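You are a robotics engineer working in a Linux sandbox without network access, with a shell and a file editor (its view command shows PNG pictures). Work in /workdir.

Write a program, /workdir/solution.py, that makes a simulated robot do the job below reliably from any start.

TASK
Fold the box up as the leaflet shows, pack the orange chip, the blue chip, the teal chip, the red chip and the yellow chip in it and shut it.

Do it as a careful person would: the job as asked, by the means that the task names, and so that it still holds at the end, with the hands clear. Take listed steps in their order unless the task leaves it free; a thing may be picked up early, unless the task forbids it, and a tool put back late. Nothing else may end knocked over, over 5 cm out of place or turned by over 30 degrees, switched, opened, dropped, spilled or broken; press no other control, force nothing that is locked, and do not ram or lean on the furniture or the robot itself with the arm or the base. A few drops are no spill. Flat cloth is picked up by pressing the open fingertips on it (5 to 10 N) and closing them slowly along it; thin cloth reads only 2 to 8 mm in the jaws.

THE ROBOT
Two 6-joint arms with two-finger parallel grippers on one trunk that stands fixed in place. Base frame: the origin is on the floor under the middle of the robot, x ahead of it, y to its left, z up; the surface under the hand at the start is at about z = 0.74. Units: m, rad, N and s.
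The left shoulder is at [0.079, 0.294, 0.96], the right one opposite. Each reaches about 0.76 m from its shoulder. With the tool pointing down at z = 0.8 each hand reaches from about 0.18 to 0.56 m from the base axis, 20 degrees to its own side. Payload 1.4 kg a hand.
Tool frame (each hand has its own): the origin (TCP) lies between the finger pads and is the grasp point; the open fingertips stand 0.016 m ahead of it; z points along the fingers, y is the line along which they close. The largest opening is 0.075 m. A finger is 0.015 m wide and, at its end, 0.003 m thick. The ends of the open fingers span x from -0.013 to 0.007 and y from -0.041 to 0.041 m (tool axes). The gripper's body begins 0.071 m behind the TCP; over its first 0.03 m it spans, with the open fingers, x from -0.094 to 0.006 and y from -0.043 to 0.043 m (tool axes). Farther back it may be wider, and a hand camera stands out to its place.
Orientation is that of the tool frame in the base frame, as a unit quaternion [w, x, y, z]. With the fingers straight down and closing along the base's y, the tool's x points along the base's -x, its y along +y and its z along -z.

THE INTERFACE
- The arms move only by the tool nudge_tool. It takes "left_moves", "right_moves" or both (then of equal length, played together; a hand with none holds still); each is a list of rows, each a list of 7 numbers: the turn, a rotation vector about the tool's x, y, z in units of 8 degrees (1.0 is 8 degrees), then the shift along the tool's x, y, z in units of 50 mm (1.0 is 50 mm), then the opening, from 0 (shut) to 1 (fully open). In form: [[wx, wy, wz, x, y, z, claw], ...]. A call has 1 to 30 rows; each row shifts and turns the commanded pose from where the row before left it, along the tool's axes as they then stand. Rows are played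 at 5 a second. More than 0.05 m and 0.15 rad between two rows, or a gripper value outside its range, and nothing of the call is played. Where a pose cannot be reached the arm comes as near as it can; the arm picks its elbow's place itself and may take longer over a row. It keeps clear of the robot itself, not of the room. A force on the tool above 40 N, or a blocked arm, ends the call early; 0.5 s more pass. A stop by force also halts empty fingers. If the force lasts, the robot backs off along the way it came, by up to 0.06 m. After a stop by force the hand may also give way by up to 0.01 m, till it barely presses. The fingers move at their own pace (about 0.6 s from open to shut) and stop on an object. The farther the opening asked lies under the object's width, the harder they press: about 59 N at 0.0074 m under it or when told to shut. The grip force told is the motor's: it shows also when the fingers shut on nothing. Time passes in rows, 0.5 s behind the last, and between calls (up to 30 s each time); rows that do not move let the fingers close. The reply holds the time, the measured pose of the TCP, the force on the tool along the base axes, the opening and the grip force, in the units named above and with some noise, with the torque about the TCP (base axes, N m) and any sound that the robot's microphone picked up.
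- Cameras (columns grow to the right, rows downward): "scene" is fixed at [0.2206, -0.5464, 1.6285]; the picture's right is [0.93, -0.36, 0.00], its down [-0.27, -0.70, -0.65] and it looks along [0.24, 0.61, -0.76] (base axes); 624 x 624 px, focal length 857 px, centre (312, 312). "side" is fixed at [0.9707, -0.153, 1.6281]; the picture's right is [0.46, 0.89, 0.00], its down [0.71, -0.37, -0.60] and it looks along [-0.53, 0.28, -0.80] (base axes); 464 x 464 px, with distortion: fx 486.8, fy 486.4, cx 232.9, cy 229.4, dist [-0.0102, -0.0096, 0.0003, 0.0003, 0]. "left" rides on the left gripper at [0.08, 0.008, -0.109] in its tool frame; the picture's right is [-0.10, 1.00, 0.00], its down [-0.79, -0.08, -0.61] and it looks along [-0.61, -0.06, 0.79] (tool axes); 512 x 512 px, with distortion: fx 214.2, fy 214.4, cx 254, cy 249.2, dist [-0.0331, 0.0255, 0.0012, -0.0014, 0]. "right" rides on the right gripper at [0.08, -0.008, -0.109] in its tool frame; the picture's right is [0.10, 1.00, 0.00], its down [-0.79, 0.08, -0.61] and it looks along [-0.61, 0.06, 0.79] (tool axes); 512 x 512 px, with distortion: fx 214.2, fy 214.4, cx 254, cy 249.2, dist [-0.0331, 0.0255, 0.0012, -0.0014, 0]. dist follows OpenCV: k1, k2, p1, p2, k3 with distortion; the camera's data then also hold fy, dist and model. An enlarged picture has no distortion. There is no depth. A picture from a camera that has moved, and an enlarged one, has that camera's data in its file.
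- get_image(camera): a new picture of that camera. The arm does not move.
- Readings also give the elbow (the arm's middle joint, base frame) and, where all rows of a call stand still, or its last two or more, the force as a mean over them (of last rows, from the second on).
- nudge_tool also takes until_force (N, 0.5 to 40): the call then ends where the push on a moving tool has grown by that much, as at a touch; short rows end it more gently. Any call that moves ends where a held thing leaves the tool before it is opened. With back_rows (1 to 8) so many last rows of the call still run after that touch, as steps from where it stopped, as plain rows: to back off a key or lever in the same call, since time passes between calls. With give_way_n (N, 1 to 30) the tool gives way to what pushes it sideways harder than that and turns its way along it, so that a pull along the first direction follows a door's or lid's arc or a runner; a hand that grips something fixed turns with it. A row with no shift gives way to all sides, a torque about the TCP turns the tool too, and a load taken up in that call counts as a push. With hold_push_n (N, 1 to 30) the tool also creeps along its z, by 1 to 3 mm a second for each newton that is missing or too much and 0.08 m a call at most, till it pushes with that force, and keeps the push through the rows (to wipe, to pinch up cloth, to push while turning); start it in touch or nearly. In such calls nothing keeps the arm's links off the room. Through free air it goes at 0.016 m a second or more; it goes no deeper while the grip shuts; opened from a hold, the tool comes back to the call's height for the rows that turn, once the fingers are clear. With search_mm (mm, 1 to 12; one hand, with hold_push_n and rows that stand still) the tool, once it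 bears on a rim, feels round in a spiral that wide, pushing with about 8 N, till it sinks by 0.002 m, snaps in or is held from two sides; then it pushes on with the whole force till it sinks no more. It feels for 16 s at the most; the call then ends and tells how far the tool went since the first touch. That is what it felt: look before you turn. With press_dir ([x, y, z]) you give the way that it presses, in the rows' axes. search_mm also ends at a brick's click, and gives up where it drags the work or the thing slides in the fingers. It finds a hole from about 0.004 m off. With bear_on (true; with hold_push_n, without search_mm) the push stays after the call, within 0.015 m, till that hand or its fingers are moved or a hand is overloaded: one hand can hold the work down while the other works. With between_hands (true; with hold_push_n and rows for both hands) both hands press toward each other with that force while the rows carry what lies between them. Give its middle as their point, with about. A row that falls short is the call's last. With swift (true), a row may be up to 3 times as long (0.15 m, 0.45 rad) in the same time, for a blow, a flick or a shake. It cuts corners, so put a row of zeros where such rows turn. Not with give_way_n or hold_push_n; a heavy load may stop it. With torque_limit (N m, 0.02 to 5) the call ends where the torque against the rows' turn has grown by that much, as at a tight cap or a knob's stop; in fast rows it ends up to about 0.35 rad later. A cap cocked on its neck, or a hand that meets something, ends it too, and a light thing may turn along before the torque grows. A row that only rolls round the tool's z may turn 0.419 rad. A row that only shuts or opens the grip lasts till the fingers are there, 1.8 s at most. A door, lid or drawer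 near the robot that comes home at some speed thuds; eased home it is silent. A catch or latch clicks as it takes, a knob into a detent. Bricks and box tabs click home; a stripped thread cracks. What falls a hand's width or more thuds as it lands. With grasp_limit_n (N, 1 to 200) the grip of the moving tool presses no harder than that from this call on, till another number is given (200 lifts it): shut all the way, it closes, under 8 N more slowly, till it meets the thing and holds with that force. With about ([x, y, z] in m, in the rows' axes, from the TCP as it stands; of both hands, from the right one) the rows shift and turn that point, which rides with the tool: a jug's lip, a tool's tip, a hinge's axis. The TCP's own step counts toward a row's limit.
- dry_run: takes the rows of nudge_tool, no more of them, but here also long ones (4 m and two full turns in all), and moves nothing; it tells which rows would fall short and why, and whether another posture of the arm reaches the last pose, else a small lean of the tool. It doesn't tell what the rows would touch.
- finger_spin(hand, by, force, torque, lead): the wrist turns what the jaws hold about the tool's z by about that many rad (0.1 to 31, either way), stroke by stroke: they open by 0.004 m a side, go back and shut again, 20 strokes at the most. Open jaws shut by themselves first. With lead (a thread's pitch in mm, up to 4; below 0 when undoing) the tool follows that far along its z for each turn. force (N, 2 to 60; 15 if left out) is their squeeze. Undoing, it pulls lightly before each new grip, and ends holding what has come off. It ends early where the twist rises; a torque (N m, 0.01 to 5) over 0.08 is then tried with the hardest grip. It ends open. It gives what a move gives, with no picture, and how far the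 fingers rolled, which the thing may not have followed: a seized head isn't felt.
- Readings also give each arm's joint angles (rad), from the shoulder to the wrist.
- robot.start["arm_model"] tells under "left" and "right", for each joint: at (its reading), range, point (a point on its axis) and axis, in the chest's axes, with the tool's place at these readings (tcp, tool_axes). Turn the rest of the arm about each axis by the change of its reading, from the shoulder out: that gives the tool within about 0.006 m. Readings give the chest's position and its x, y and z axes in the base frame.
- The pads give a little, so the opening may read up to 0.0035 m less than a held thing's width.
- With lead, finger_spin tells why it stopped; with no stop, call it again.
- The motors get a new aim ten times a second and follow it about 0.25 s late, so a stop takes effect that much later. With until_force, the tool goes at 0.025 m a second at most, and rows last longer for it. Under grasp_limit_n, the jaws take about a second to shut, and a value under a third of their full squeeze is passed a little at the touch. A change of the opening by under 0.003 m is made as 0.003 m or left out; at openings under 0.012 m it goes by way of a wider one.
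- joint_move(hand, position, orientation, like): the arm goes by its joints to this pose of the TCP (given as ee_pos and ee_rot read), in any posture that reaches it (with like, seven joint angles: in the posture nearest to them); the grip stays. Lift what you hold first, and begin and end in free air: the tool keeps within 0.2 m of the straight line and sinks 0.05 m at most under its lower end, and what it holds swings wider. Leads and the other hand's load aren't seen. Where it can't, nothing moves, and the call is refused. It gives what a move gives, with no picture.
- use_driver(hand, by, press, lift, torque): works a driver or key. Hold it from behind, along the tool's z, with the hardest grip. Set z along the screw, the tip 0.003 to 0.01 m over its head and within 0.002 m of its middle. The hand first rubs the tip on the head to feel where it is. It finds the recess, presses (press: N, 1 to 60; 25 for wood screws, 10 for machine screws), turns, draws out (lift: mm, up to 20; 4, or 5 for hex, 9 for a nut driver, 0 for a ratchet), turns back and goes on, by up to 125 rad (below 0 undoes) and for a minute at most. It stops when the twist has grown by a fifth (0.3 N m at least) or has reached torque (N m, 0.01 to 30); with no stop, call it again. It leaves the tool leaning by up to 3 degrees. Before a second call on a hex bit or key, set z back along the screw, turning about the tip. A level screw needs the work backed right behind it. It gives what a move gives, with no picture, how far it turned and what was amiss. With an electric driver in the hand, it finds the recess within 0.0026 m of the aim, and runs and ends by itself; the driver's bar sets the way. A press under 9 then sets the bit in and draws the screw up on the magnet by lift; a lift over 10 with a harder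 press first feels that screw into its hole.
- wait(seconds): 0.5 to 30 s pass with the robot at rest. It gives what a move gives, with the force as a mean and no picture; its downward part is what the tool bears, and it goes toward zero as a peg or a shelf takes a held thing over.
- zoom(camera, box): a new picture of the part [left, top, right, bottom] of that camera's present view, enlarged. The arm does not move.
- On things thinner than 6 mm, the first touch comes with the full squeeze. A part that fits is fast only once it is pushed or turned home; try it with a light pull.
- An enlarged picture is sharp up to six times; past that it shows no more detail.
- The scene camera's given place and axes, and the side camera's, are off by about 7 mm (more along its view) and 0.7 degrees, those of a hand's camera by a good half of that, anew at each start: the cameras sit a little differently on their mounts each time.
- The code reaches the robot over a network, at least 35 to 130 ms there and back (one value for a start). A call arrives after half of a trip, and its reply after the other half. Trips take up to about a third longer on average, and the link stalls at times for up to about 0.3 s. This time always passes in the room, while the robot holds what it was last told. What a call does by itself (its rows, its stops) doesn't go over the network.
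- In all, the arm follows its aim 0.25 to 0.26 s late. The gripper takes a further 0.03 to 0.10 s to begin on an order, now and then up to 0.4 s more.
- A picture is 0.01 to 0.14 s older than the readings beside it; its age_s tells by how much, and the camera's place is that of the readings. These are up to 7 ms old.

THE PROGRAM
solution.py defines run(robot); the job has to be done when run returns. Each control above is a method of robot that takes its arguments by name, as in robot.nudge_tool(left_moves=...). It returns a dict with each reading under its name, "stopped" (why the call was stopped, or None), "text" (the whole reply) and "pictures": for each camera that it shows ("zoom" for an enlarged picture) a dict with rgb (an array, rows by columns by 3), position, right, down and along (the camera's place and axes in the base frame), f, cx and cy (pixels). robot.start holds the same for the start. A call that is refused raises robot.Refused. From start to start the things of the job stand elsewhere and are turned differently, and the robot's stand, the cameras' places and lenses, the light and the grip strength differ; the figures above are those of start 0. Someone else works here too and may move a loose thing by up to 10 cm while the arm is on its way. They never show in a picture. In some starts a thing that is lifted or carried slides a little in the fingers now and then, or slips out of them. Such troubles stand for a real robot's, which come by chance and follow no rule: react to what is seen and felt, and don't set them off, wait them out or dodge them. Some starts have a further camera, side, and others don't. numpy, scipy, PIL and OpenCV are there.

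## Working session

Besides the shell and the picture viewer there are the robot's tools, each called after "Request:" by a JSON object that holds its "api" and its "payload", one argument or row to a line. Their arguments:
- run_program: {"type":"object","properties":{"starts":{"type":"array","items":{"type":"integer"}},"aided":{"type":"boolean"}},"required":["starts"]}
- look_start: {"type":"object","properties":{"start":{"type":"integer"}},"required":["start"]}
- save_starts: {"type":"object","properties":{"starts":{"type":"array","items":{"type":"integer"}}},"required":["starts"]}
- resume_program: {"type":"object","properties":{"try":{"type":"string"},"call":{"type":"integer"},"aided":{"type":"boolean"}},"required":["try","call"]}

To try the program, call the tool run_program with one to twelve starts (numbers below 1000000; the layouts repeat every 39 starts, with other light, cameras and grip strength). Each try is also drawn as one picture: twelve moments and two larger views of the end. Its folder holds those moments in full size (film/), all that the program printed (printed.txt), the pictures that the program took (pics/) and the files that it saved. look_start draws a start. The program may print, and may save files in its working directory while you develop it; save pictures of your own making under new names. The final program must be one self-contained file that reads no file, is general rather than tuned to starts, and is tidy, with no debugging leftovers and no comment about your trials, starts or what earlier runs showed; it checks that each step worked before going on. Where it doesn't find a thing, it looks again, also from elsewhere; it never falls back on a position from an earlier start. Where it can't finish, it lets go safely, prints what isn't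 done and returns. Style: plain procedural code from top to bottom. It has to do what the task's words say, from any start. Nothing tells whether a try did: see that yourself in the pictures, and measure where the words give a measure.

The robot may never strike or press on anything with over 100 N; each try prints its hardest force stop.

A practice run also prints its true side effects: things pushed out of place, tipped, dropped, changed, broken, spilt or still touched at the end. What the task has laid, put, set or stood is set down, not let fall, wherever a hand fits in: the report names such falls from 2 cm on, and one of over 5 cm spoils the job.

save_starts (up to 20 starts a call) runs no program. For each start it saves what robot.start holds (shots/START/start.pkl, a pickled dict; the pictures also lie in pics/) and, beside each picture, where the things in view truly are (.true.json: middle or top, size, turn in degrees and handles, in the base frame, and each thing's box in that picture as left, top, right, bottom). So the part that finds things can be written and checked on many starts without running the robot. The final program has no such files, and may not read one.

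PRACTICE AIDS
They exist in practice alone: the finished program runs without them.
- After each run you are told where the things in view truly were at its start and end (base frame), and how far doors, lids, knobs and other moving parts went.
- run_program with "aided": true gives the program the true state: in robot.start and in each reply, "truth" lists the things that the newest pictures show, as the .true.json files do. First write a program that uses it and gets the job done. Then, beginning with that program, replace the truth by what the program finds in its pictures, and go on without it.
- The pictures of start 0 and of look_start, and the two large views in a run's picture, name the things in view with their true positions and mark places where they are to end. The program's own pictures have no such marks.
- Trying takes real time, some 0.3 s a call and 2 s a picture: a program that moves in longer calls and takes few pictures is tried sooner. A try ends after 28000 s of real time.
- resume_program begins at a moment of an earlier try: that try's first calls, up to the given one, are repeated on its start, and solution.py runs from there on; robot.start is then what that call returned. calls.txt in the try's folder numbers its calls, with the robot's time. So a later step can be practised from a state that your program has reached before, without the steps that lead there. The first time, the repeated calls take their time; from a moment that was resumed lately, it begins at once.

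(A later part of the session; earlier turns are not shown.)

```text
truly, parts that move: box left side turns from 90 (shut) to 0 (open) degrees: 0 at the start, 0 to 137.5 on the way, 89.7 at the end; box left back ear turns from 90 (shut) to 0 (open) degrees: 0 at the start, -6.3 to 134.6 on the way, 89.4 at the end; box back wall turns from 90 (shut) to 0 (open) degrees: -0 at the start, -0.6 to 90.5 on the way, 87.3 at the end; box left front ear turns from 90 (shut) to 0 (open) degrees: -0 at the start, -6.3 to 134.9 on the way, 89.6 at the end; box front wall turns from 90 (shut) to 0 (open) degrees: -0 at the start, -0.1 to 90.6 on the way, 89.4 at the end; box left lid wing turns from 90 (shut) to 0 (open) degrees: 0 at the start, 0 to 153.4 on the way, 89.9 at the end; box lid turns from 90 (shut) to 0 (open) degrees: 0 at the start, -0.3 to 94.8 on the way, 94.8 at the end; box wall top turns from 90 (shut) to 0 (open) degrees: -0 at the start, -0 to 117.8 on the way, 81.3 at the end
The box is folded, packed and shut.

start 369: the program ran to its end; ended at 1790 s after 963 calls; force stops 0; side effects: none; picture: runs/131_start369/film.png
truly, at the start (base frame, m): box middle [0.498, 0.163, 0.741], turned 22.0 degrees; orange chip middle [0.365, -0.093, 0.757], turned -81.0 degrees; box inside top [0.497, 0.165, 0.743], turned 22.0 degrees; blue chip middle [0.419, -0.178, 0.757], turned -86.0 degrees; teal chip middle [0.453, -0.083, 0.757], turned -84.0 degrees; red chip middle [0.506, -0.168, 0.757], turned -80.0 degrees; yellow chip middle [0.54, -0.074, 0.757], turned -87.0 degrees; box left side middle [0.388, 0.118, 0.741], turned to 0.0 degrees (shut 90.0, open 0.0); box left back ear middle [0.353, 0.203, 0.741], turned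 to 0.0 degrees (shut 90.0, open 0.0); chip board middle [0.458, -0.128, 0.744], turned -84.0 degrees; box left front ear middle [0.424, 0.031, 0.741], turned to -0.0 degrees (shut 90.0, open 0.0); box left lid wing middle [0.329, 0.29, 0.741], turned to 0.0 degrees (shut 90.0, open 0.0); box back wall middle [0.463, 0.248, 0.741], turned to -0.0 degrees (shut 90.0, open 0.0); box lid middle [0.431, 0.329, 0.741], turned to 0.0 degrees (shut 90.0, open 0.0); box front wall middle [0.533, 0.079, 0.741], turned to -0.0 degrees (shut 90.0, open 0.0); box wall top middle [0.543, 0.055, 0.741], turned to -0.0 degrees (shut 90.0, open 0.0)
truly, at the end (base frame, m): box middle [0.382, 0.181, 0.741], turned -24.0 degrees; orange chip middle [0.341, 0.24, 0.751], turned -28.0 degrees; box inside top [0.382, 0.183, 0.743], turned -24.0 degrees; blue chip middle [0.45, 0.193, 0.751], turned -22.0 degrees; teal chip middle [0.397, 0.216, 0.751], turned -23.0 degrees; red chip middle [0.341, 0.178, 0.751], turned -24.0 degrees; yellow chip middle [0.407, 0.152, 0.751], turned -24.0 degrees; yellow cloth middle [0.561, -0.309, 0.757], its own corners [[0.549, -0.327, 0.754], [0.437, -0.305, 0.749], [0.601, -0.249, 0.741], [0.676, -0.355, 0.741]], 28% lying open; chip board middle [0.458, -0.128, 0.744], turned -84.0 degrees; box left back ear middle [0.343, 0.27, 0.764], turned to 89.4 degrees (shut 90.0, open 0.0); box back wall middle [0.41, 0.246, 0.764], turned to 87.3 degrees (shut 90.0, open 0.0); box left lid wing middle [0.299, 0.223, 0.767], turned to 87.6 degrees (shut 90.0, open 0.0); box left side middle [0.293, 0.22, 0.764], turned to 89.7 degrees (shut 90.0, open 0.0); blue work shorts middle [0.399, -0.619, 0.773], its own corners (two of the hem, then the upper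 outer ends) [[0.353, -0.609, 0.741], [0.362, -0.738, 0.741], [0.466, -0.737, 0.746], [0.492, -0.589, 0.742]], the middle of its top edge [0.419, -0.695, 0.741], 18% lying open; box lid middle [0.385, 0.188, 0.784], turned to 94.7 degrees (shut 90.0, open 0.0); box right back ear middle [0.474, 0.213, 0.764], turned to 89.4 degrees (shut 90.0, open 0.0)
truly, parts that move: box left side turns from 90 (shut) to 0 (open) degrees: 0 at the start, 0 to 132.3 on the way, 89.7 at the end; box left back ear turns from 90 (shut) to 0 (open) degrees: 0 at the start, -0.9 to 143.8 on the way, 89.4 at the end; box left front ear turns from 90 (shut) to 0 (open) degrees: -0 at the start, -0.9 to 139.8 on the way, 89.6 at the end; box left lid wing turns from 90 (shut) to 0 (open) degrees: 0 at the start, 0 to 145.5 on the way, 87.6 at the end; box back wall turns from 90 (shut) to 0 (open) degrees: -0 at the start, -0.5 to 90.5 on the way, 87.3 at the end; box lid turns from 90 (shut) to 0 (open) degrees: 0 at the start, -0.2 to 94.7 on the way, 94.7 at the end; box front wall turns from 90 (shut) to 0 (open) degrees: -0 at the start, -0.1 to 90.6 on the way, 89.4 at the end; box wall top turns from 90 (shut) to 0 (open) degrees: -0 at the start, -0 to 126.2 on the way, 83.4 at the end
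The box is folded, packed and shut.

start 372: the program ran to its end; ended at 1785 s after 998 calls; force stops 1, the hardest at 41 N; side effects: none; picture: runs/131_start372/film.png
truly, at the start (base frame, m): box middle [0.373, 0.125, 0.741], turned 35.0 degrees; orange chip middle [0.225, -0.145, 0.757], turned -81.0 degrees; box inside top [0.372, 0.127, 0.743], turned 35.0 degrees; blue chip middle [0.279, -0.229, 0.757], turned -86.0 degrees; teal chip middle [0.312, -0.135, 0.757], turned -84.0 degrees; red chip middle [0.366, -0.219, 0.757], turned -80.0 degrees; yellow chip middle [0.4, -0.125, 0.757], turned -87.0 degrees; chip board middle [0.317, -0.179, 0.744], turned -84.0 degrees; box left side middle [0.276, 0.057, 0.741], turned to 0.0 degrees (shut 90.0, open 0.0); box left back ear middle [0.224, 0.131, 0.741], turned to 0.0 degrees (shut 90.0, open 0.0); box back wall middle [0.32, 0.2, 0.741], turned to -0.0 degrees (shut 90.0, open 0.0); box front wall middle [0.426, 0.051, 0.741], turned to -0.0 degrees (shut 90.0, open 0.0); box left front ear middle [0.331, -0.02, 0.741], turned to -0.0 degrees (shut 90.0, open 0.0); box wall top middle [0.441, 0.029, 0.741], turned to -0.0 degrees (shut 90.0, open 0.0); box inner wall middle [0.456, 0.009, 0.741], turned to 0.0 degrees (shut 90.0, open 0.0); box right side middle [0.471, 0.194, 0.741], turned to 0.0 degrees (shut 90.0, open 0.0)
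truly, at the end (base frame, m): box middle [0.375, 0.184, 0.741], turned -24.0 degrees; orange chip middle [0.337, 0.239, 0.751], turned -115.0 degrees; box inside top [0.376, 0.186, 0.743], turned -24.0 degrees; blue chip middle [0.448, 0.193, 0.751], turned -112.0 degrees; teal chip middle [0.392, 0.218, 0.751], turned -113.0 degrees; red chip middle [0.337, 0.176, 0.751], turned -25.0 degrees; yellow chip middle [0.398, 0.146, 0.751], turned -24.0 degrees; yellow cloth middle [0.461, -0.359, 0.757], its own corners [[0.449, -0.377, 0.754], [0.337, -0.355, 0.749], [0.501, -0.299, 0.741], [0.576, -0.405, 0.741]], 28% lying open; chip board middle [0.317, -0.179, 0.744], turned -83.0 degrees; box left back ear middle [0.336, 0.273, 0.764], turned to 89.4 degrees (shut 90.0, open 0.0); box back wall middle [0.403, 0.249, 0.764], turned to 87.3 degrees (shut 90.0, open 0.0); box left lid wing middle [0.292, 0.226, 0.767], turned to 88.5 degrees (shut 90.0, open 0.0); box left side middle [0.287, 0.223, 0.764], turned to 89.7 degrees (shut 90.0, open 0.0); box lid middle [0.378, 0.191, 0.784], turned to 95.0 degrees (shut 90.0, open 0.0); box right back ear middle [0.467, 0.217, 0.764], turned to 89.4 degrees (shut 90.0, open 0.0); box left front ear middle [0.286, 0.151, 0.764], turned to 89.6 degrees (shut 90.0, open 0.0)
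truly, parts that move: box left side turns from 90 (shut) to 0 (open) degrees: 0 at the start, 0 to 136.3 on the way, 89.7 at the end; box left back ear turns from 90 (shut) to 0 (open) degrees: 0 at the start, -3.2 to 140.9 on the way, 89.4 at the end; box back wall turns from 90 (shut) to 0 (open) degrees: -0 at the start, -0.7 to 90.5 on the way, 87.3 at the end; box front wall turns from 90 (shut) to 0 (open) degrees: -0 at the start, -0.2 to 90.6 on the way, 89.4 at the end; box left front ear turns from 90 (shut) to 0 (open) degrees: -0 at the start, -3.2 to 141 on the way, 89.6 at the end; box wall top turns from 90 (shut) to 0 (open) degrees: -0 at the start, -0 to 116.6 on the way, 82.4 at the end; box inner wall turns from 90 (shut) to 0 (open) degrees: 0 at the start, -1.3 to 107.4 on the way, 96.6 at the end; box right side turns from 90 (shut) to 0 (open) degrees: 0 at the start, 0 to 139 on the way, 89.7 at the end
The box is folded, packed and shut.

start 374: the program ran to its end; ended at 1894 s after 1015 calls; force stops 1, the hardest at 40 N; side effects: none; picture: runs/131_start374/film.png
truly, at the start (base frame, m): box middle [0.495, 0.35, 0.741], turned -95.0 degrees; orange chip middle [0.533, -0.023, 0.757], turned 70.0 degrees; box inside top [0.496, 0.35, 0.743], turned -95.0 degrees; blue chip middle [0.527, 0.077, 0.757], turned 65.0 degrees; teal chip middle [0.452, 0.011, 0.757], turned 67.0 degrees; red chip middle [0.446, 0.111, 0.757], turned 71.0 degrees; yellow chip middle [0.371, 0.044, 0.757], turned 64.0 degrees; box right front ear middle [0.39, 0.24, 0.741], turned to -0.0 degrees (shut 90.0, open 0.0); box inner wall middle [0.352, 0.363, 0.741], turned to 0.0 degrees (shut 90.0, open 0.0); box wall top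 middle [0.377, 0.361, 0.741], turned to -0.0 degrees (shut 90.0, open 0.0); box front wall middle [0.403, 0.358, 0.741], turned to -0.0 degrees (shut 90.0, open 0.0); blue work shorts middle [0.449, -0.519, 0.773], its own corners (two of the hem, then the upper outer ends) [[0.403, -0.509, 0.741], [0.412, -0.638, 0.741], [0.517, -0.637, 0.746], [0.542, -0.489, 0.742]], the middle of its top edge [0.469, -0.595, 0.741], 18% lying open; box right side middle [0.484, 0.231, 0.741], turned to 0.0 degrees (shut 90.0, open 0.0); box left front ear middle [0.411, 0.477, 0.741], turned to -0.0 degrees (shut 90.0, open 0.0); chip board middle [0.469, 0.052, 0.744], turned 67.0 degrees; box right back ear middle [0.575, 0.224, 0.741], turned to 0.0 degrees (shut 90.0, open 0.0)
truly, at the end (base frame, m): box middle [0.394, 0.26, 0.741], turned -10.0 degrees; orange chip middle [0.343, 0.308, 0.751], turned 169.0 degrees; box inside top [0.395, 0.261, 0.743], turned -10.0 degrees; blue chip middle [0.459, 0.287, 0.751], turned 172.0 degrees; teal chip middle [0.4, 0.296, 0.751], turned 170.0 degrees; red chip middle [0.357, 0.247, 0.751], turned 169.0 degrees; yellow chip middle [0.421, 0.237, 0.751], turned 170.0 degrees; box left back ear middle [0.336, 0.337, 0.764], turned to 89.5 degrees (shut 90.0, open 0.0); box back wall middle [0.407, 0.329, 0.764], turned to 87.4 degrees (shut 90.0, open 0.0); blue work shorts middle [0.449, -0.519, 0.773], its own corners (two of the hem, then the upper outer ends) [[0.403, -0.509, 0.741], [0.412, -0.638, 0.741], [0.517, -0.637, 0.746], [0.542, -0.489, 0.742]], the middle of its top edge [0.469, -0.595, 0.741], 18% lying open; box left lid wing middle [0.304, 0.281, 0.767], turned to 87.6 degrees (shut 90.0, open 0.0); box left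 side middle [0.299, 0.277, 0.764], turned to 89.6 degrees (shut 90.0, open 0.0); box lid middle [0.396, 0.267, 0.784], turned to 94.9 degrees (shut 90.0, open 0.0); box right back ear middle [0.476, 0.312, 0.764], turned to 89.4 degrees (shut 90.0, open 0.0); yellow cloth middle [0.611, -0.209, 0.757], its own corners [[0.599, -0.227, 0.754], [0.487, -0.205, 0.749], [0.651, -0.149, 0.741], [0.727, -0.255, 0.741]], 28% lying open; box right lid wing middle [0.486, 0.248, 0.767], turned to 90.7 degrees (shut 90.0, open 0.0)
truly, parts that move: box right front ear turns from 90 (shut) to 0 (open) degrees: -0 at the start, -13 to 137.3 on the way, 89.6 at the end; box inner wall turns from 90 (shut) to 0 (open) degrees: 0 at the start, -1.4 to 109 on the way, 94.9 at the end; box wall top turns from 90 (shut) to 0 (open) degrees: -0 at the start, -0 to 125.5 on the way, 84.4 at the end; box front wall turns from 90 (shut) to 0 (open) degrees: -0 at the start, -0.1 to 90.6 on the way, 89.4 at the end; box right side turns from 90 (shut) to 0 (open) degrees: 0 at the start, 0 to 140.6 on the way, 89.6 at the end; box left front ear turns from 90 (shut) to 0 (open) degrees: -0 at the start, -7.3 to 142.4 on the way, 89.6 at the end; box right back ear turns from 90 (shut) to 0 (open) degrees: 0 at the start, -12.9 to 140.8 on the way, 89.4 at the end; box left side turns from 90 (shut) to 0 (open) degrees: 0 at the start, 0 to 138 on the way, 89.6 at the end
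The box is folded, packed and shut.

start 378: the program ran to its end; ended at 1979 s after 1052 calls; force stops 1, the hardest at 40 N; side effects: none; picture: runs/131_start378/film.png
truly, at the start (base frame, m): box middle [0.279, 0.084, 0.741], turned -57.0 degrees; orange chip middle [0.427, -0.226, 0.757], turned 99.0 degrees; box inside top [0.28, 0.085, 0.743], turned -57.0 degrees; blue chip middle [0.373, -0.141, 0.757], turned 94.0 degrees; teal chip middle [0.339, -0.236, 0.757], turned 96.0 degrees; red chip middle [0.286, -0.151, 0.757], turned 100.0 degrees; yellow chip middle [0.252, -0.245, 0.757], turned 93.0 degrees; chip board middle [0.334, -0.191, 0.744], turned 96.0 degrees; box front wall middle [0.202, 0.033, 0.741], turned to -0.0 degrees (shut 90.0, open 0.0); box wall top middle [0.18, 0.019, 0.741], turned to -0.0 degrees (shut 90.0, open 0.0); box right side middle [0.344, -0.016, 0.741], turned to 0.0 degrees (shut 90.0, open 0.0); box right front ear middle [0.265, -0.067, 0.741], turned to -0.0 degrees (shut 90.0, open 0.0); box inner wall middle [0.159, 0.005, 0.741], turned to 0.0 degrees (shut 90.0, open 0.0); box back wall middle [0.355, 0.134, 0.741], turned to -0.0 degrees (shut 90.0, open 0.0); box right back ear middle [0.42, 0.035, 0.741], turned to 0.0 degrees (shut 90.0, open 0.0); box left side middle [0.213, 0.183, 0.741], turned to 0.0 degrees (shut 90.0, open 0.0)
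truly, at the end (base frame, m): box middle [0.364, 0.181, 0.741], turned -24.0 degrees; orange chip middle [0.325, 0.239, 0.751], turned 153.0 degrees; box inside top [0.365, 0.183, 0.743], turned -24.0 degrees; blue chip middle [0.433, 0.192, 0.751], turned 157.0 degrees; teal chip middle [0.378, 0.209, 0.751], turned 156.0 degrees; red chip middle [0.322, 0.168, 0.751], turned 65.0 degrees; yellow chip middle [0.382, 0.142, 0.751], turned 65.0 degrees; chip board middle [0.335, -0.191, 0.744], turned 96.0 degrees; yellow cloth middle [0.461, -0.409, 0.757], its own corners [[0.449, -0.427, 0.754], [0.337, -0.405, 0.749], [0.501, -0.349, 0.741], [0.576, -0.455, 0.741]], 28% lying open; box left back ear middle [0.326, 0.27, 0.764], turned to 89.7 degrees (shut 90.0, open 0.0); box back wall middle [0.393, 0.245, 0.764], turned to 87.5 degrees (shut 90.0, open 0.0); box left lid wing middle [0.281, 0.223, 0.767], turned to 87.6 degrees (shut 90.0, open 0.0); box left side middle [0.276, 0.221, 0.764], turned to 89.6 degrees (shut 90.0, open 0.0); box lid middle [0.367, 0.188, 0.784], turned to 94.7 degrees (shut 90.0, open 0.0); box right back ear middle [0.456, 0.212, 0.764], turned to 89.4 degrees (shut 90.0, open 0.0); box left front ear middle [0.275, 0.149, 0.764], turned to 89.6 degrees (shut 90.0, open 0.0)
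truly, parts that move: box front wall turns from 90 (shut) to 0 (open) degrees: -0 at the start, -0.1 to 90.6 on the way, 89.5 at the end; box wall top turns from 90 (shut) to 0 (open) degrees: -0 at the start, -0 to 119.4 on the way, 83.4 at the end; box right side turns from 90 (shut) to 0 (open) degrees: 0 at the start, 0 to 143.4 on the way, 89.6 at the end; box right front ear turns from 90 (shut) to 0 (open) degrees: -0 at the start, -20.8 to 143.1 on the way, 89.6 at the end; box inner wall turns from 90 (shut) to 0 (open) degrees: 0 at the start, -1.4 to 110 on the way, 97.1 at the end; box back wall turns from 90 (shut) to 0 (open) degrees: -0 at the start, -0.6 to 90.6 on the way, 87.5 at the end; box right back ear turns from 90 (shut) to 0 (open) degrees: 0 at the start, -20.8 to 136.3 on the way, 89.4 at the end; box left side turns from 90 (shut) to 0 (open) degrees: 0 at the start, 0 to 138.2 on the way, 89.6 at the end
The box is folded, packed and shut.

start 383: the program ran to its end; ended at 1739 s after 934 calls; force stops 1, the hardest at 40 N; side effects: none; picture: runs/131_start383/film.png
truly, at the start (base frame, m): box middle [0.546, 0.211, 0.741], turned 42.0 degrees; orange chip middle [0.43, -0.107, 0.757], turned -87.0 degrees; box inside top [0.545, 0.213, 0.743], turned 42.0 degrees; blue chip middle [0.475, -0.197, 0.757], turned -92.0 degrees; teal chip middle [0.518, -0.107, 0.757], turned -90.0 degrees; red chip middle [0.563, -0.196, 0.757], turned -86.0 degrees; yellow chip middle [0.606, -0.106, 0.757], turned -93.0 degrees; box left back ear middle [0.396, 0.2, 0.741], turned to 0.0 degrees (shut 90.0, open 0.0); blue work shorts middle [0.449, -0.619, 0.773], its own corners (two of the hem, then the upper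 outer ends) [[0.403, -0.609, 0.741], [0.412, -0.738, 0.741], [0.516, -0.737, 0.746], [0.542, -0.589, 0.742]], the middle of its top edge [0.469, -0.695, 0.741], 18% lying open; box left side middle [0.457, 0.132, 0.741], turned to 0.0 degrees (shut 90.0, open 0.0); box left lid wing middle [0.344, 0.274, 0.741], turned to 0.0 degrees (shut 90.0, open 0.0); box left front ear middle [0.52, 0.062, 0.741], turned to -0.0 degrees (shut 90.0, open 0.0); box back wall middle [0.485, 0.28, 0.741], turned to -0.0 degrees (shut 90.0, open 0.0); box lid middle [0.427, 0.344, 0.741], turned to 0.0 degrees (shut 90.0, open 0.0); box lid flap middle [0.372, 0.405, 0.741], turned to 0.0 degrees (shut 90.0, open 0.0); box front wall middle [0.607, 0.143, 0.741], turned to -0.0 degrees (shut 90.0, open 0.0)
truly, at the end (base frame, m): box middle [0.376, 0.192, 0.741], turned -23.0 degrees; orange chip middle [0.339, 0.25, 0.751], turned -23.0 degrees; box inside top [0.377, 0.193, 0.743], turned -23.0 degrees; blue chip middle [0.448, 0.203, 0.751], turned -22.0 degrees; teal chip middle [0.392, 0.227, 0.751], turned -23.0 degrees; red chip middle [0.339, 0.193, 0.751], turned -24.0 degrees; yellow chip middle [0.403, 0.167, 0.751], turned -24.0 degrees; chip board middle [0.519, -0.152, 0.744], turned -90.0 degrees; box left back ear middle [0.337, 0.281, 0.764], turned to 89.4 degrees (shut 90.0, open 0.0); yellow cloth middle [0.611, -0.309, 0.757], its own corners [[0.599, -0.327, 0.754], [0.487, -0.305, 0.749], [0.651, -0.249, 0.741], [0.726, -0.355, 0.741]], 28% lying open; box back wall middle [0.404, 0.256, 0.764], turned to 87.3 degrees (shut 90.0, open 0.0); box left lid wing middle [0.293, 0.233, 0.768], turned to 87.6 degrees (shut 90.0, open 0.0); box left side middle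 [0.287, 0.23, 0.764], turned to 89.6 degrees (shut 90.0, open 0.0); box lid middle [0.379, 0.198, 0.785], turned to 94.3 degrees (shut 90.0, open 0.0); box right back ear middle [0.468, 0.224, 0.764], turned to 89.4 degrees (shut 90.0, open 0.0); blue work shorts middle [0.449, -0.619, 0.773], its own corners (two of the hem, then the upper outer ends) [[0.403, -0.609, 0.741], [0.412, -0.738, 0.741], [0.516, -0.737, 0.746], [0.542, -0.589, 0.742]], the middle of its top edge [0.469, -0.695, 0.741], 18% lying open
truly, parts that move: box left back ear turns from 90 (shut) to 0 (open) degrees: 0 at the start, -6.6 to 147.5 on the way, 89.4 at the end; box left side turns from 90 (shut) to 0 (open) degrees: 0 at the start, 0 to 137.6 on the way, 89.6 at the end; box left lid wing turns from 90 (shut) to 0 (open) degrees: 0 at the start, 0 to 146.4 on the way, 87.6 at the end; box left front ear turns from 90 (shut) to 0 (open) degrees: -0 at the start, -6.6 to 147 on the way, 89.6 at the end; box back wall turns from 90 (shut) to 0 (open) degrees: -0 at the start, -0.4 to 90.5 on the way, 87.3 at the end; box lid turns from 90 (shut) to 0 (open) degrees: 0 at the start, -0.3 to 94.3 on the way, 94.3 at the end; box lid flap turns from 90 (shut) to 0 (open) degrees: 0 at the start, 0 to 120.9 on the way, 85.3 at the end; box front wall turns from 90 (shut) to 0 (open) degrees: -0 at the start, -0.1 to 91.9 on the way, 89.4 at the end
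The box is folded, packed and shut.

start 386: the program ran to its end; ended at 1868 s after 993 calls; force stops 0; side effects: none; picture: runs/131_start386/film.png
truly, at the start (base frame, m): box middle [0.501, 0.303, 0.741], turned 7.0 degrees; orange chip middle [0.437, 0.019, 0.757], turned -82.0 degrees; box inside top [0.501, 0.305, 0.743], turned 7.0 degrees; blue chip middle [0.488, -0.067, 0.757], turned -87.0 degrees; teal chip middle [0.525, 0.026, 0.757], turned -85.0 degrees; red chip middle [0.576, -0.06, 0.757], turned -81.0 degrees; yellow chip middle [0.613, 0.034, 0.757], turned -88.0 degrees; box left side middle [0.383, 0.288, 0.741], turned to 0.0 degrees (shut 90.0, open 0.0); box left back ear middle [0.371, 0.378, 0.741], turned to 0.0 degrees (shut 90.0, open 0.0); box left front ear middle [0.395, 0.194, 0.741], turned to -0.0 degrees (shut 90.0, open 0.0); box back wall middle [0.489, 0.394, 0.741], turned to -0.0 degrees (shut 90.0, open 0.0); box left lid wing middle [0.369, 0.469, 0.741], turned to 0.0 degrees (shut 90.0, open 0.0); box front wall middle [0.513, 0.212, 0.741], turned to -0.0 degrees (shut 90.0, open 0.0); box wall top middle [0.516, 0.187, 0.741], turned to -0.0 degrees (shut 90.0, open 0.0); box inner wall middle [0.519, 0.161, 0.741], turned to 0.0 degrees (shut 90.0, open 0.0); box lid middle [0.478, 0.48, 0.741], turned to 0.0 degrees (shut 90.0, open 0.0)
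truly, at the end (base frame, m): box middle [0.387, 0.189, 0.741], turned -26.0 degrees; orange chip middle [0.347, 0.245, 0.751], turned -26.0 degrees; box inside top [0.388, 0.191, 0.743], turned -26.0 degrees; blue chip middle [0.455, 0.198, 0.751], turned -22.0 degrees; teal chip middle [0.401, 0.221, 0.751], turned -26.0 degrees; red chip middle [0.346, 0.184, 0.751], turned -25.0 degrees; yellow chip middle [0.412, 0.156, 0.751], turned -26.0 degrees; box left back ear middle [0.351, 0.279, 0.764], turned to 89.4 degrees (shut 90.0, open 0.0); blue work shorts middle [0.499, -0.519, 0.773], its own corners (two of the hem, then the upper outer ends) [[0.453, -0.509, 0.741], [0.462, -0.638, 0.741], [0.567, -0.637, 0.746], [0.592, -0.489, 0.742]], the middle of its top edge [0.519, -0.595, 0.741], 18% lying open; box back wall middle [0.417, 0.252, 0.764], turned to 87.4 degrees (shut 90.0, open 0.0); box left lid wing middle [0.306, 0.234, 0.767], turned to 88.5 degrees (shut 90.0, open 0.0); box left side middle [0.3, 0.231, 0.764], turned to 89.7 degrees (shut 90.0, open 0.0); yellow cloth middle [0.661, -0.209, 0.757], its own corners [[0.649, -0.227, 0.754], [0.537, -0.205, 0.749], [0.701, -0.149, 0.741], [0.777, -0.255, 0.741]], 28% lying open; box lid middle [0.39, 0.195, 0.783], turned to 95.3 degrees (shut 90.0, open 0.0); box right back ear middle [0.48, 0.218, 0.764], turned to 89.4 degrees (shut 90.0, open 0.0); chip board middle [0.529, -0.019, 0.744], turned -85.0 degrees
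truly, parts that move: box left side turns from 90 (shut) to 0 (open) degrees: 0 at the start, 0 to 141.1 on the way, 89.7 at the end; box left back ear turns from 90 (shut) to 0 (open) degrees: 0 at the start, -13.8 to 140.8 on the way, 89.4 at the end; box left front ear turns from 90 (shut) to 0 (open) degrees: -0 at the start, -13.8 to 141.2 on the way, 89.6 at the end; box back wall turns from 90 (shut) to 0 (open) degrees: -0 at the start, -0.6 to 90.5 on the way, 87.4 at the end; box left lid wing turns from 90 (shut) to 0 (open) degrees: 0 at the start, 0 to 151.7 on the way, 88.5 at the end; box front wall turns from 90 (shut) to 0 (open) degrees: -0 at the start, -0.2 to 90.6 on the way, 89.4 at the end; box wall top turns from 90 (shut) to 0 (open) degrees: -0 at the start, -0 to 130.8 on the way, 82.9 at the end; box inner wall turns from 90 (shut) to 0 (open) degrees: 0 at the start, -1.4 to 109.6 on the way, 96.1 at the end
The box is folded, packed and shut.
```

```bash
cd /workdir/runs; for s in 353 358; do echo == $s; ls 131_start$s/pics/*.png | wc -l; ls 131_start$s/pics/*.png | tail -14 | xargs -n1 basename | tr '\n' ' '; echo; done; tail -45 131_start353/calls.txt | awk '{printf "%s:%s ", $1, $4}'; echo; tail -90 131_start358/calls.txt | awk '{printf "%s:%s ", $1, $4}'; cat > /tmp/mont.py <<'EOF'
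import sys,cv2,numpy as np,os
cols,size=int(sys.argv[1]),int(sys.argv[2]); ims=[]
for f in sys.argv[3:]:
    im=cv2.resize(cv2.imread(f),(size,size),interpolation=cv2.INTER_AREA); cv2.putText(im,os.path.basename(f)[:-4],(4,18),0,.55,(0,255,255),2); ims.append(im)
while len(ims)%cols: ims.append(np.zeros_like(ims[0]))
cv2.imwrite('/tmp/m.png',np.vstack([np.hstack(ims[i:i+cols]) for i in range(0,len(ims),cols)]))
EOF
python3 /tmp/mont.py 3 420 $(ls 131_start353/pics/*zoom.png | sort -V | tail -6)
```

```text
== 353
103
800_zoom.png 810_zoom.png 821_zoom.png 835_zoom.png 847_zoom.png 858_zoom.png 862_zoom.png 865_zoom.png 879_zoom.png 882_zoom.png 893_zoom.png 896_zoom.png 906_zoom.png 909_zoom.png 
== 358
115
913_zoom.png 930_zoom.png 933_zoom.png 951_zoom.png 954_zoom.png 957_zoom.png 960_zoom.png 970_zoom.png 973_zoom.png 976_zoom.png 979_zoom.png 982_zoom.png 985_zoom.png 988_zoom.png 
819:nudge_tool 820:zoom 821:dry_run 822:dry_run 823:nudge_tool 824:nudge_tool 825:nudge_tool 826:nudge_tool 827:nudge_tool 828:nudge_tool 829:dry_run 830:nudge_tool 831:zoom 832:dry_run 833:nudge_tool 834:zoom 835:dry_run 836:nudge_tool 837:nudge_tool 838:nudge_tool 839:nudge_tool 840:nudge_tool 841:nudge_tool 842:dry_run 843:nudge_tool 844:zoom 845:dry_run 846:nudge_tool 847:zoom 848:dry_run 849:dry_run 850:dry_run 851:dry_run 852:dry_run 853:dry_run 854:dry_run 855:dry_run 856:dry_run 857:dry_run 858:nudge_tool 859:nudge_tool 860:nudge_tool 861:nudge_tool 862:joint_move 863:nudge_tool 
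838:nudge_tool 839:zoom 840:nudge_tool 841:nudge_tool 842:nudge_tool 843:nudge_tool 844:nudge_tool 845:nudge_tool 846:nudge_tool 847:dry_run 848:nudge_tool 849:zoom 850:dry_run 851:nudge_tool 852:nudge_tool 853:nudge_tool 854:nudge_tool 855:nudge_tool 856:nudge_tool 857:nudge_tool 858:nudge_tool 859:nudge_tool 860:nudge_tool 861:nudge_tool 862:nudge_tool 863:nudge_tool 864:dry_run 865:nudge_tool 866:zoom 867:dry_run 868:nudge_tool 869:zoom 870:dry_run 871:nudge_tool 872:nudge_tool 873:nudge_tool 874:nudge_tool 875:nudge_tool 876:nudge_tool 877:nudge_tool 878:nudge_tool 879:nudge_tool 880:nudge_tool 881:nudge_tool 882:nudge_tool 883:nudge_tool 884:dry_run 885:nudge_tool 886:zoom 887:dry_run 888:nudge_tool 889:zoom 890:dry_run 891:nudge_tool 892:zoom 893:dry_run 894:nudge_tool 895:zoom 896:dry_run 897:nudge_tool 898:nudge_tool 899:nudge_tool 900:nudge_tool 901:nudge_tool 902:nudge_tool 903:dry_run 904:nudge_tool 905:zoom 906:dry_run 907:nudge_tool 908:zoom 909:dry_run 910:nudge_tool 911:zoom 912:dry_run 913:nudge_tool 914:zoom 915:dry_run 916:nudge_tool 917:zoom 918:dry_run 919:nudge_tool 920:zoom 921:dry_run 922:nudge_tool 923:zoom 924:nudge_tool 925:nudge_tool 926:nudge_tool 927:nudge_tool 
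```

View /tmp/m.png

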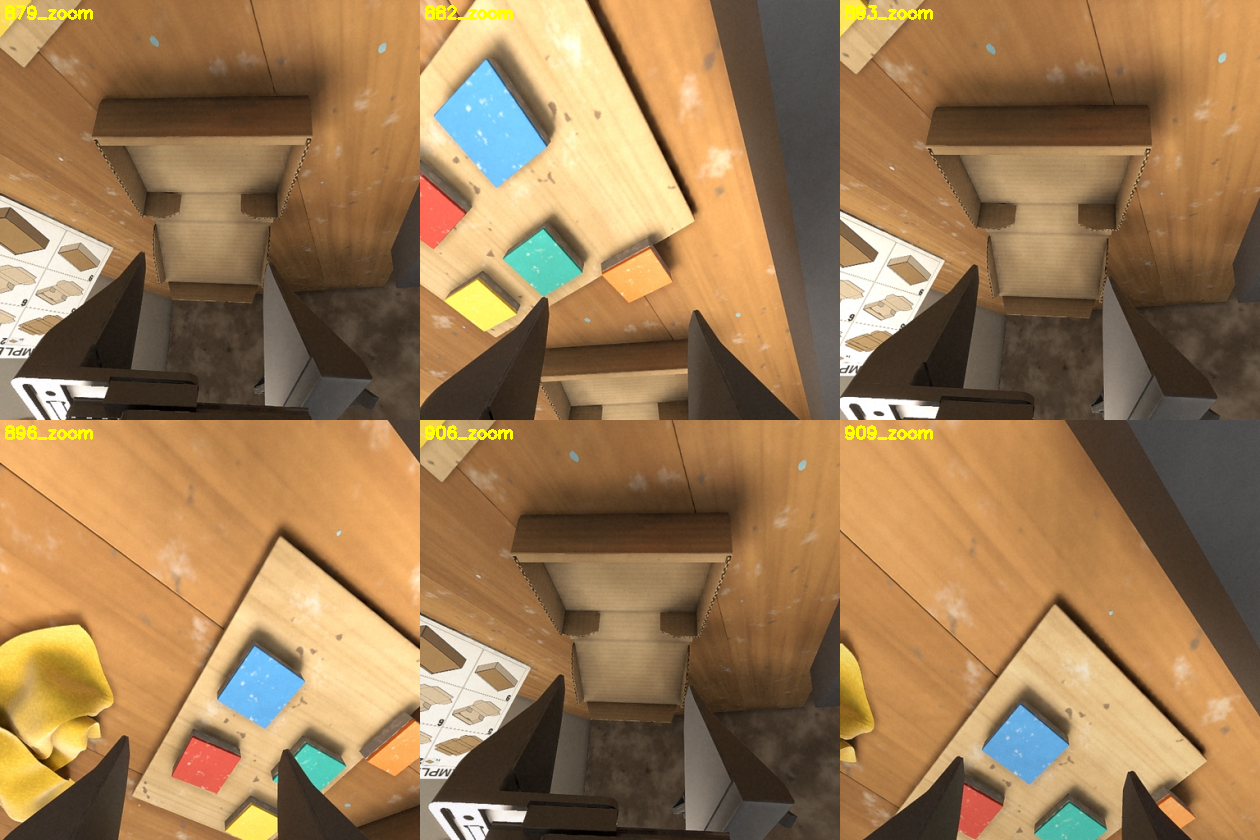

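```bash
cd /workdir/runs; python3 /tmp/mont.py 3 420 131_start353/pics/{858,862,865}_zoom.png  131_start358/pics/{913,930,933}_zoom.png; cp /tmp/m.png /tmp/m1.png;  python3 /tmp/mont.py 4 340 131_start358/pics/{951,954,957,960,970,973,976,979,982,985,988}_zoom.png; ls 131_start358/pics/*zoom.png | sort -V | tail -20 | xargs -n1 basename | tr '\n' ' '
```

```text
858_zoom.png 862_zoom.png 865_zoom.png 883_zoom.png 886_zoom.png 903_zoom.png 913_zoom.png 930_zoom.png 933_zoom.png 951_zoom.png 954_zoom.png 957_zoom.png 960_zoom.png 970_zoom.png 973_zoom.png 976_zoom.png 979_zoom.png 982_zoom.png 985_zoom.png 988_zoom.png 
```

View /tmp/m1.png

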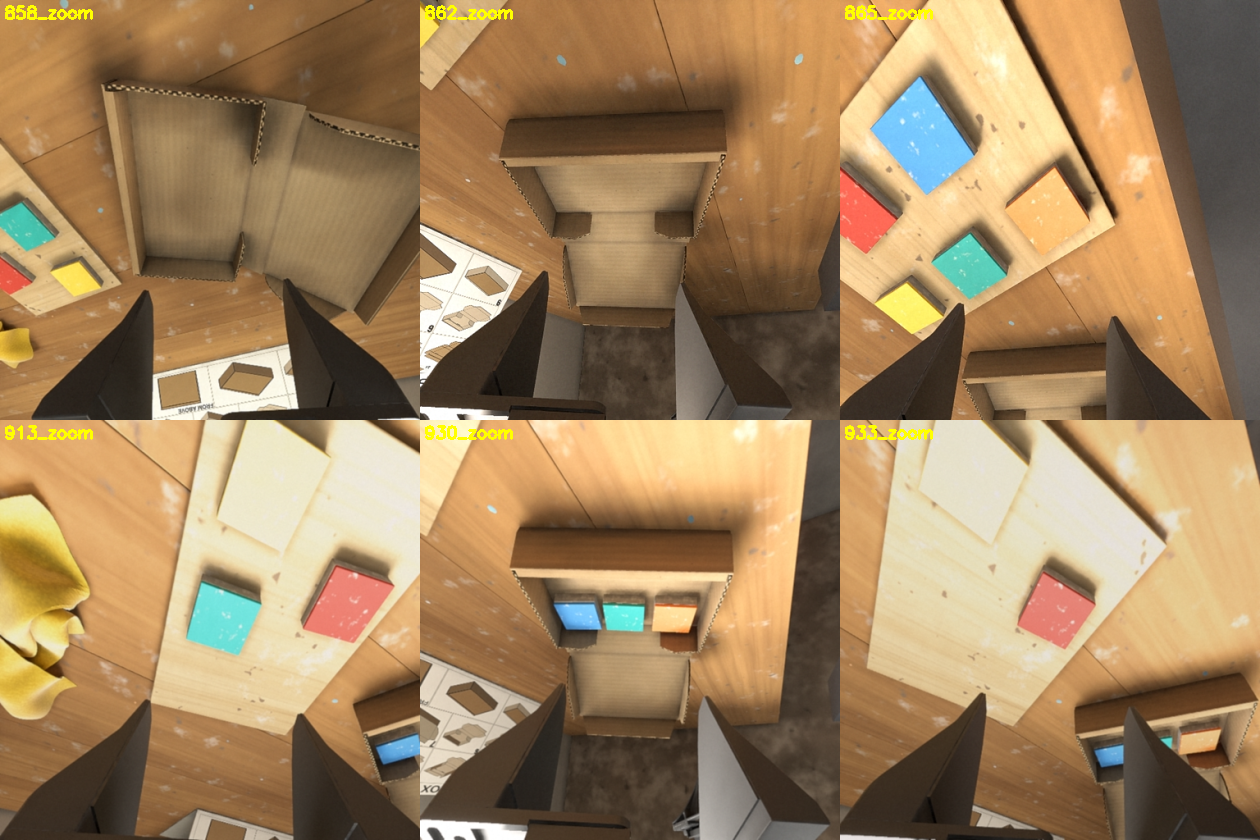

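View /tmp/m.png

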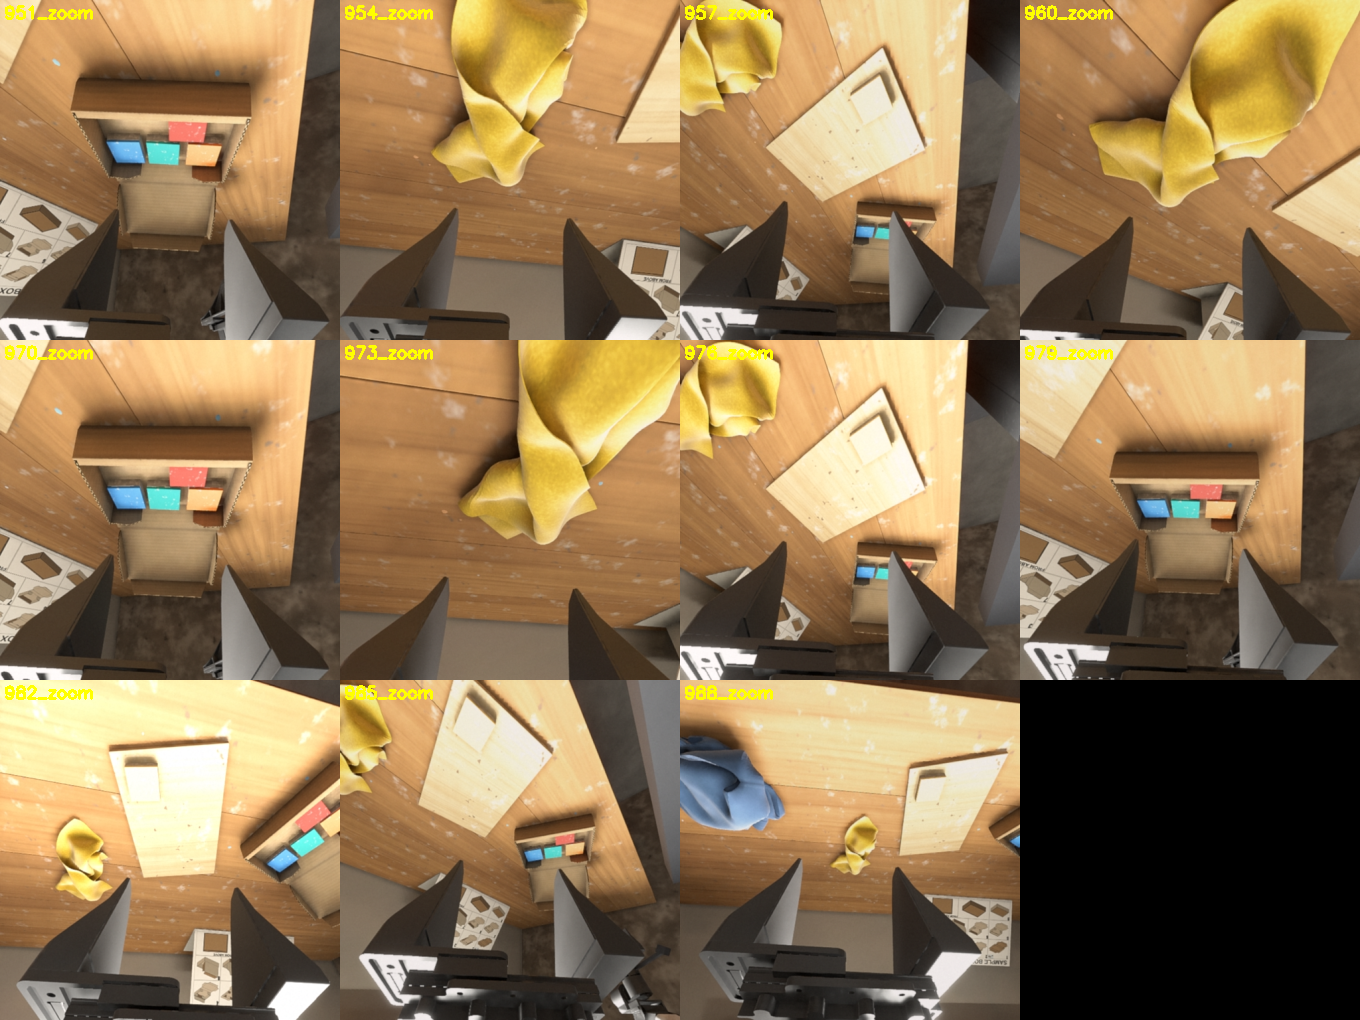

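Request:
{"api": "save_starts", "payload": {
  "starts": [353,358]
}}

```text
shots/353: start.pkl, pics/000_scene.true.json, pics/000_right.true.json, pics/000_left.true.json, pics/000_side.true.json
shots/358: start.pkl, pics/000_scene.true.json, pics/000_right.true.json, pics/000_left.true.json, pics/000_side.true.json
```

```bash
cd /workdir; ls dev; nproc; ls runs/*/views/*.pkl | wc -l; cat runs/131_start358/pics/913_zoom.json; ls runs/131_start358/pics | head -12; grep -l "sight_chip\|squares" dev/*.py
```

```text
b.sh
base.py
boards.pkl
cal12.pkl
cal37.pkl
chips.pkl
dbg.py
e1.py
e2.py
e3.py
e4.py
e5.py
e6.py
e7.py
g.py
g3.py
h.py
kin.py
l.sh
lib.py
lint.py
mkcal.py
mont.py
mv.py
mv0.py
mv3.py
mv_old.py
p.sh
q.sh
see.py
shut_ok.py
t1.py
t2.py
t3.py
t4.py
t5.py
t6.py
t7.py
t8.py
top.py
v.sh
vm.py
wr.py
wr2.py
wraps.py
2
10751
{"position": [0.3287, -0.1822, 0.9852], "right": [-0.6238, 0.7811, -0.0275], "down": [0.4257, 0.369, 0.8262], "along": [0.6555, 0.5036, -0.5627], "f": 343.2, "cx": 271.1, "cy": 401.7, "age_s": 0.083}000_left.json
000_left.png
000_right.json
000_right.png
000_scene.json
000_scene.png
000_side.json
000_side.png
004_zoom.json
004_zoom.png
009_zoom.json
009_zoom.png
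dev/mkcal.py
dev/t4.py
dev/t5.py
```

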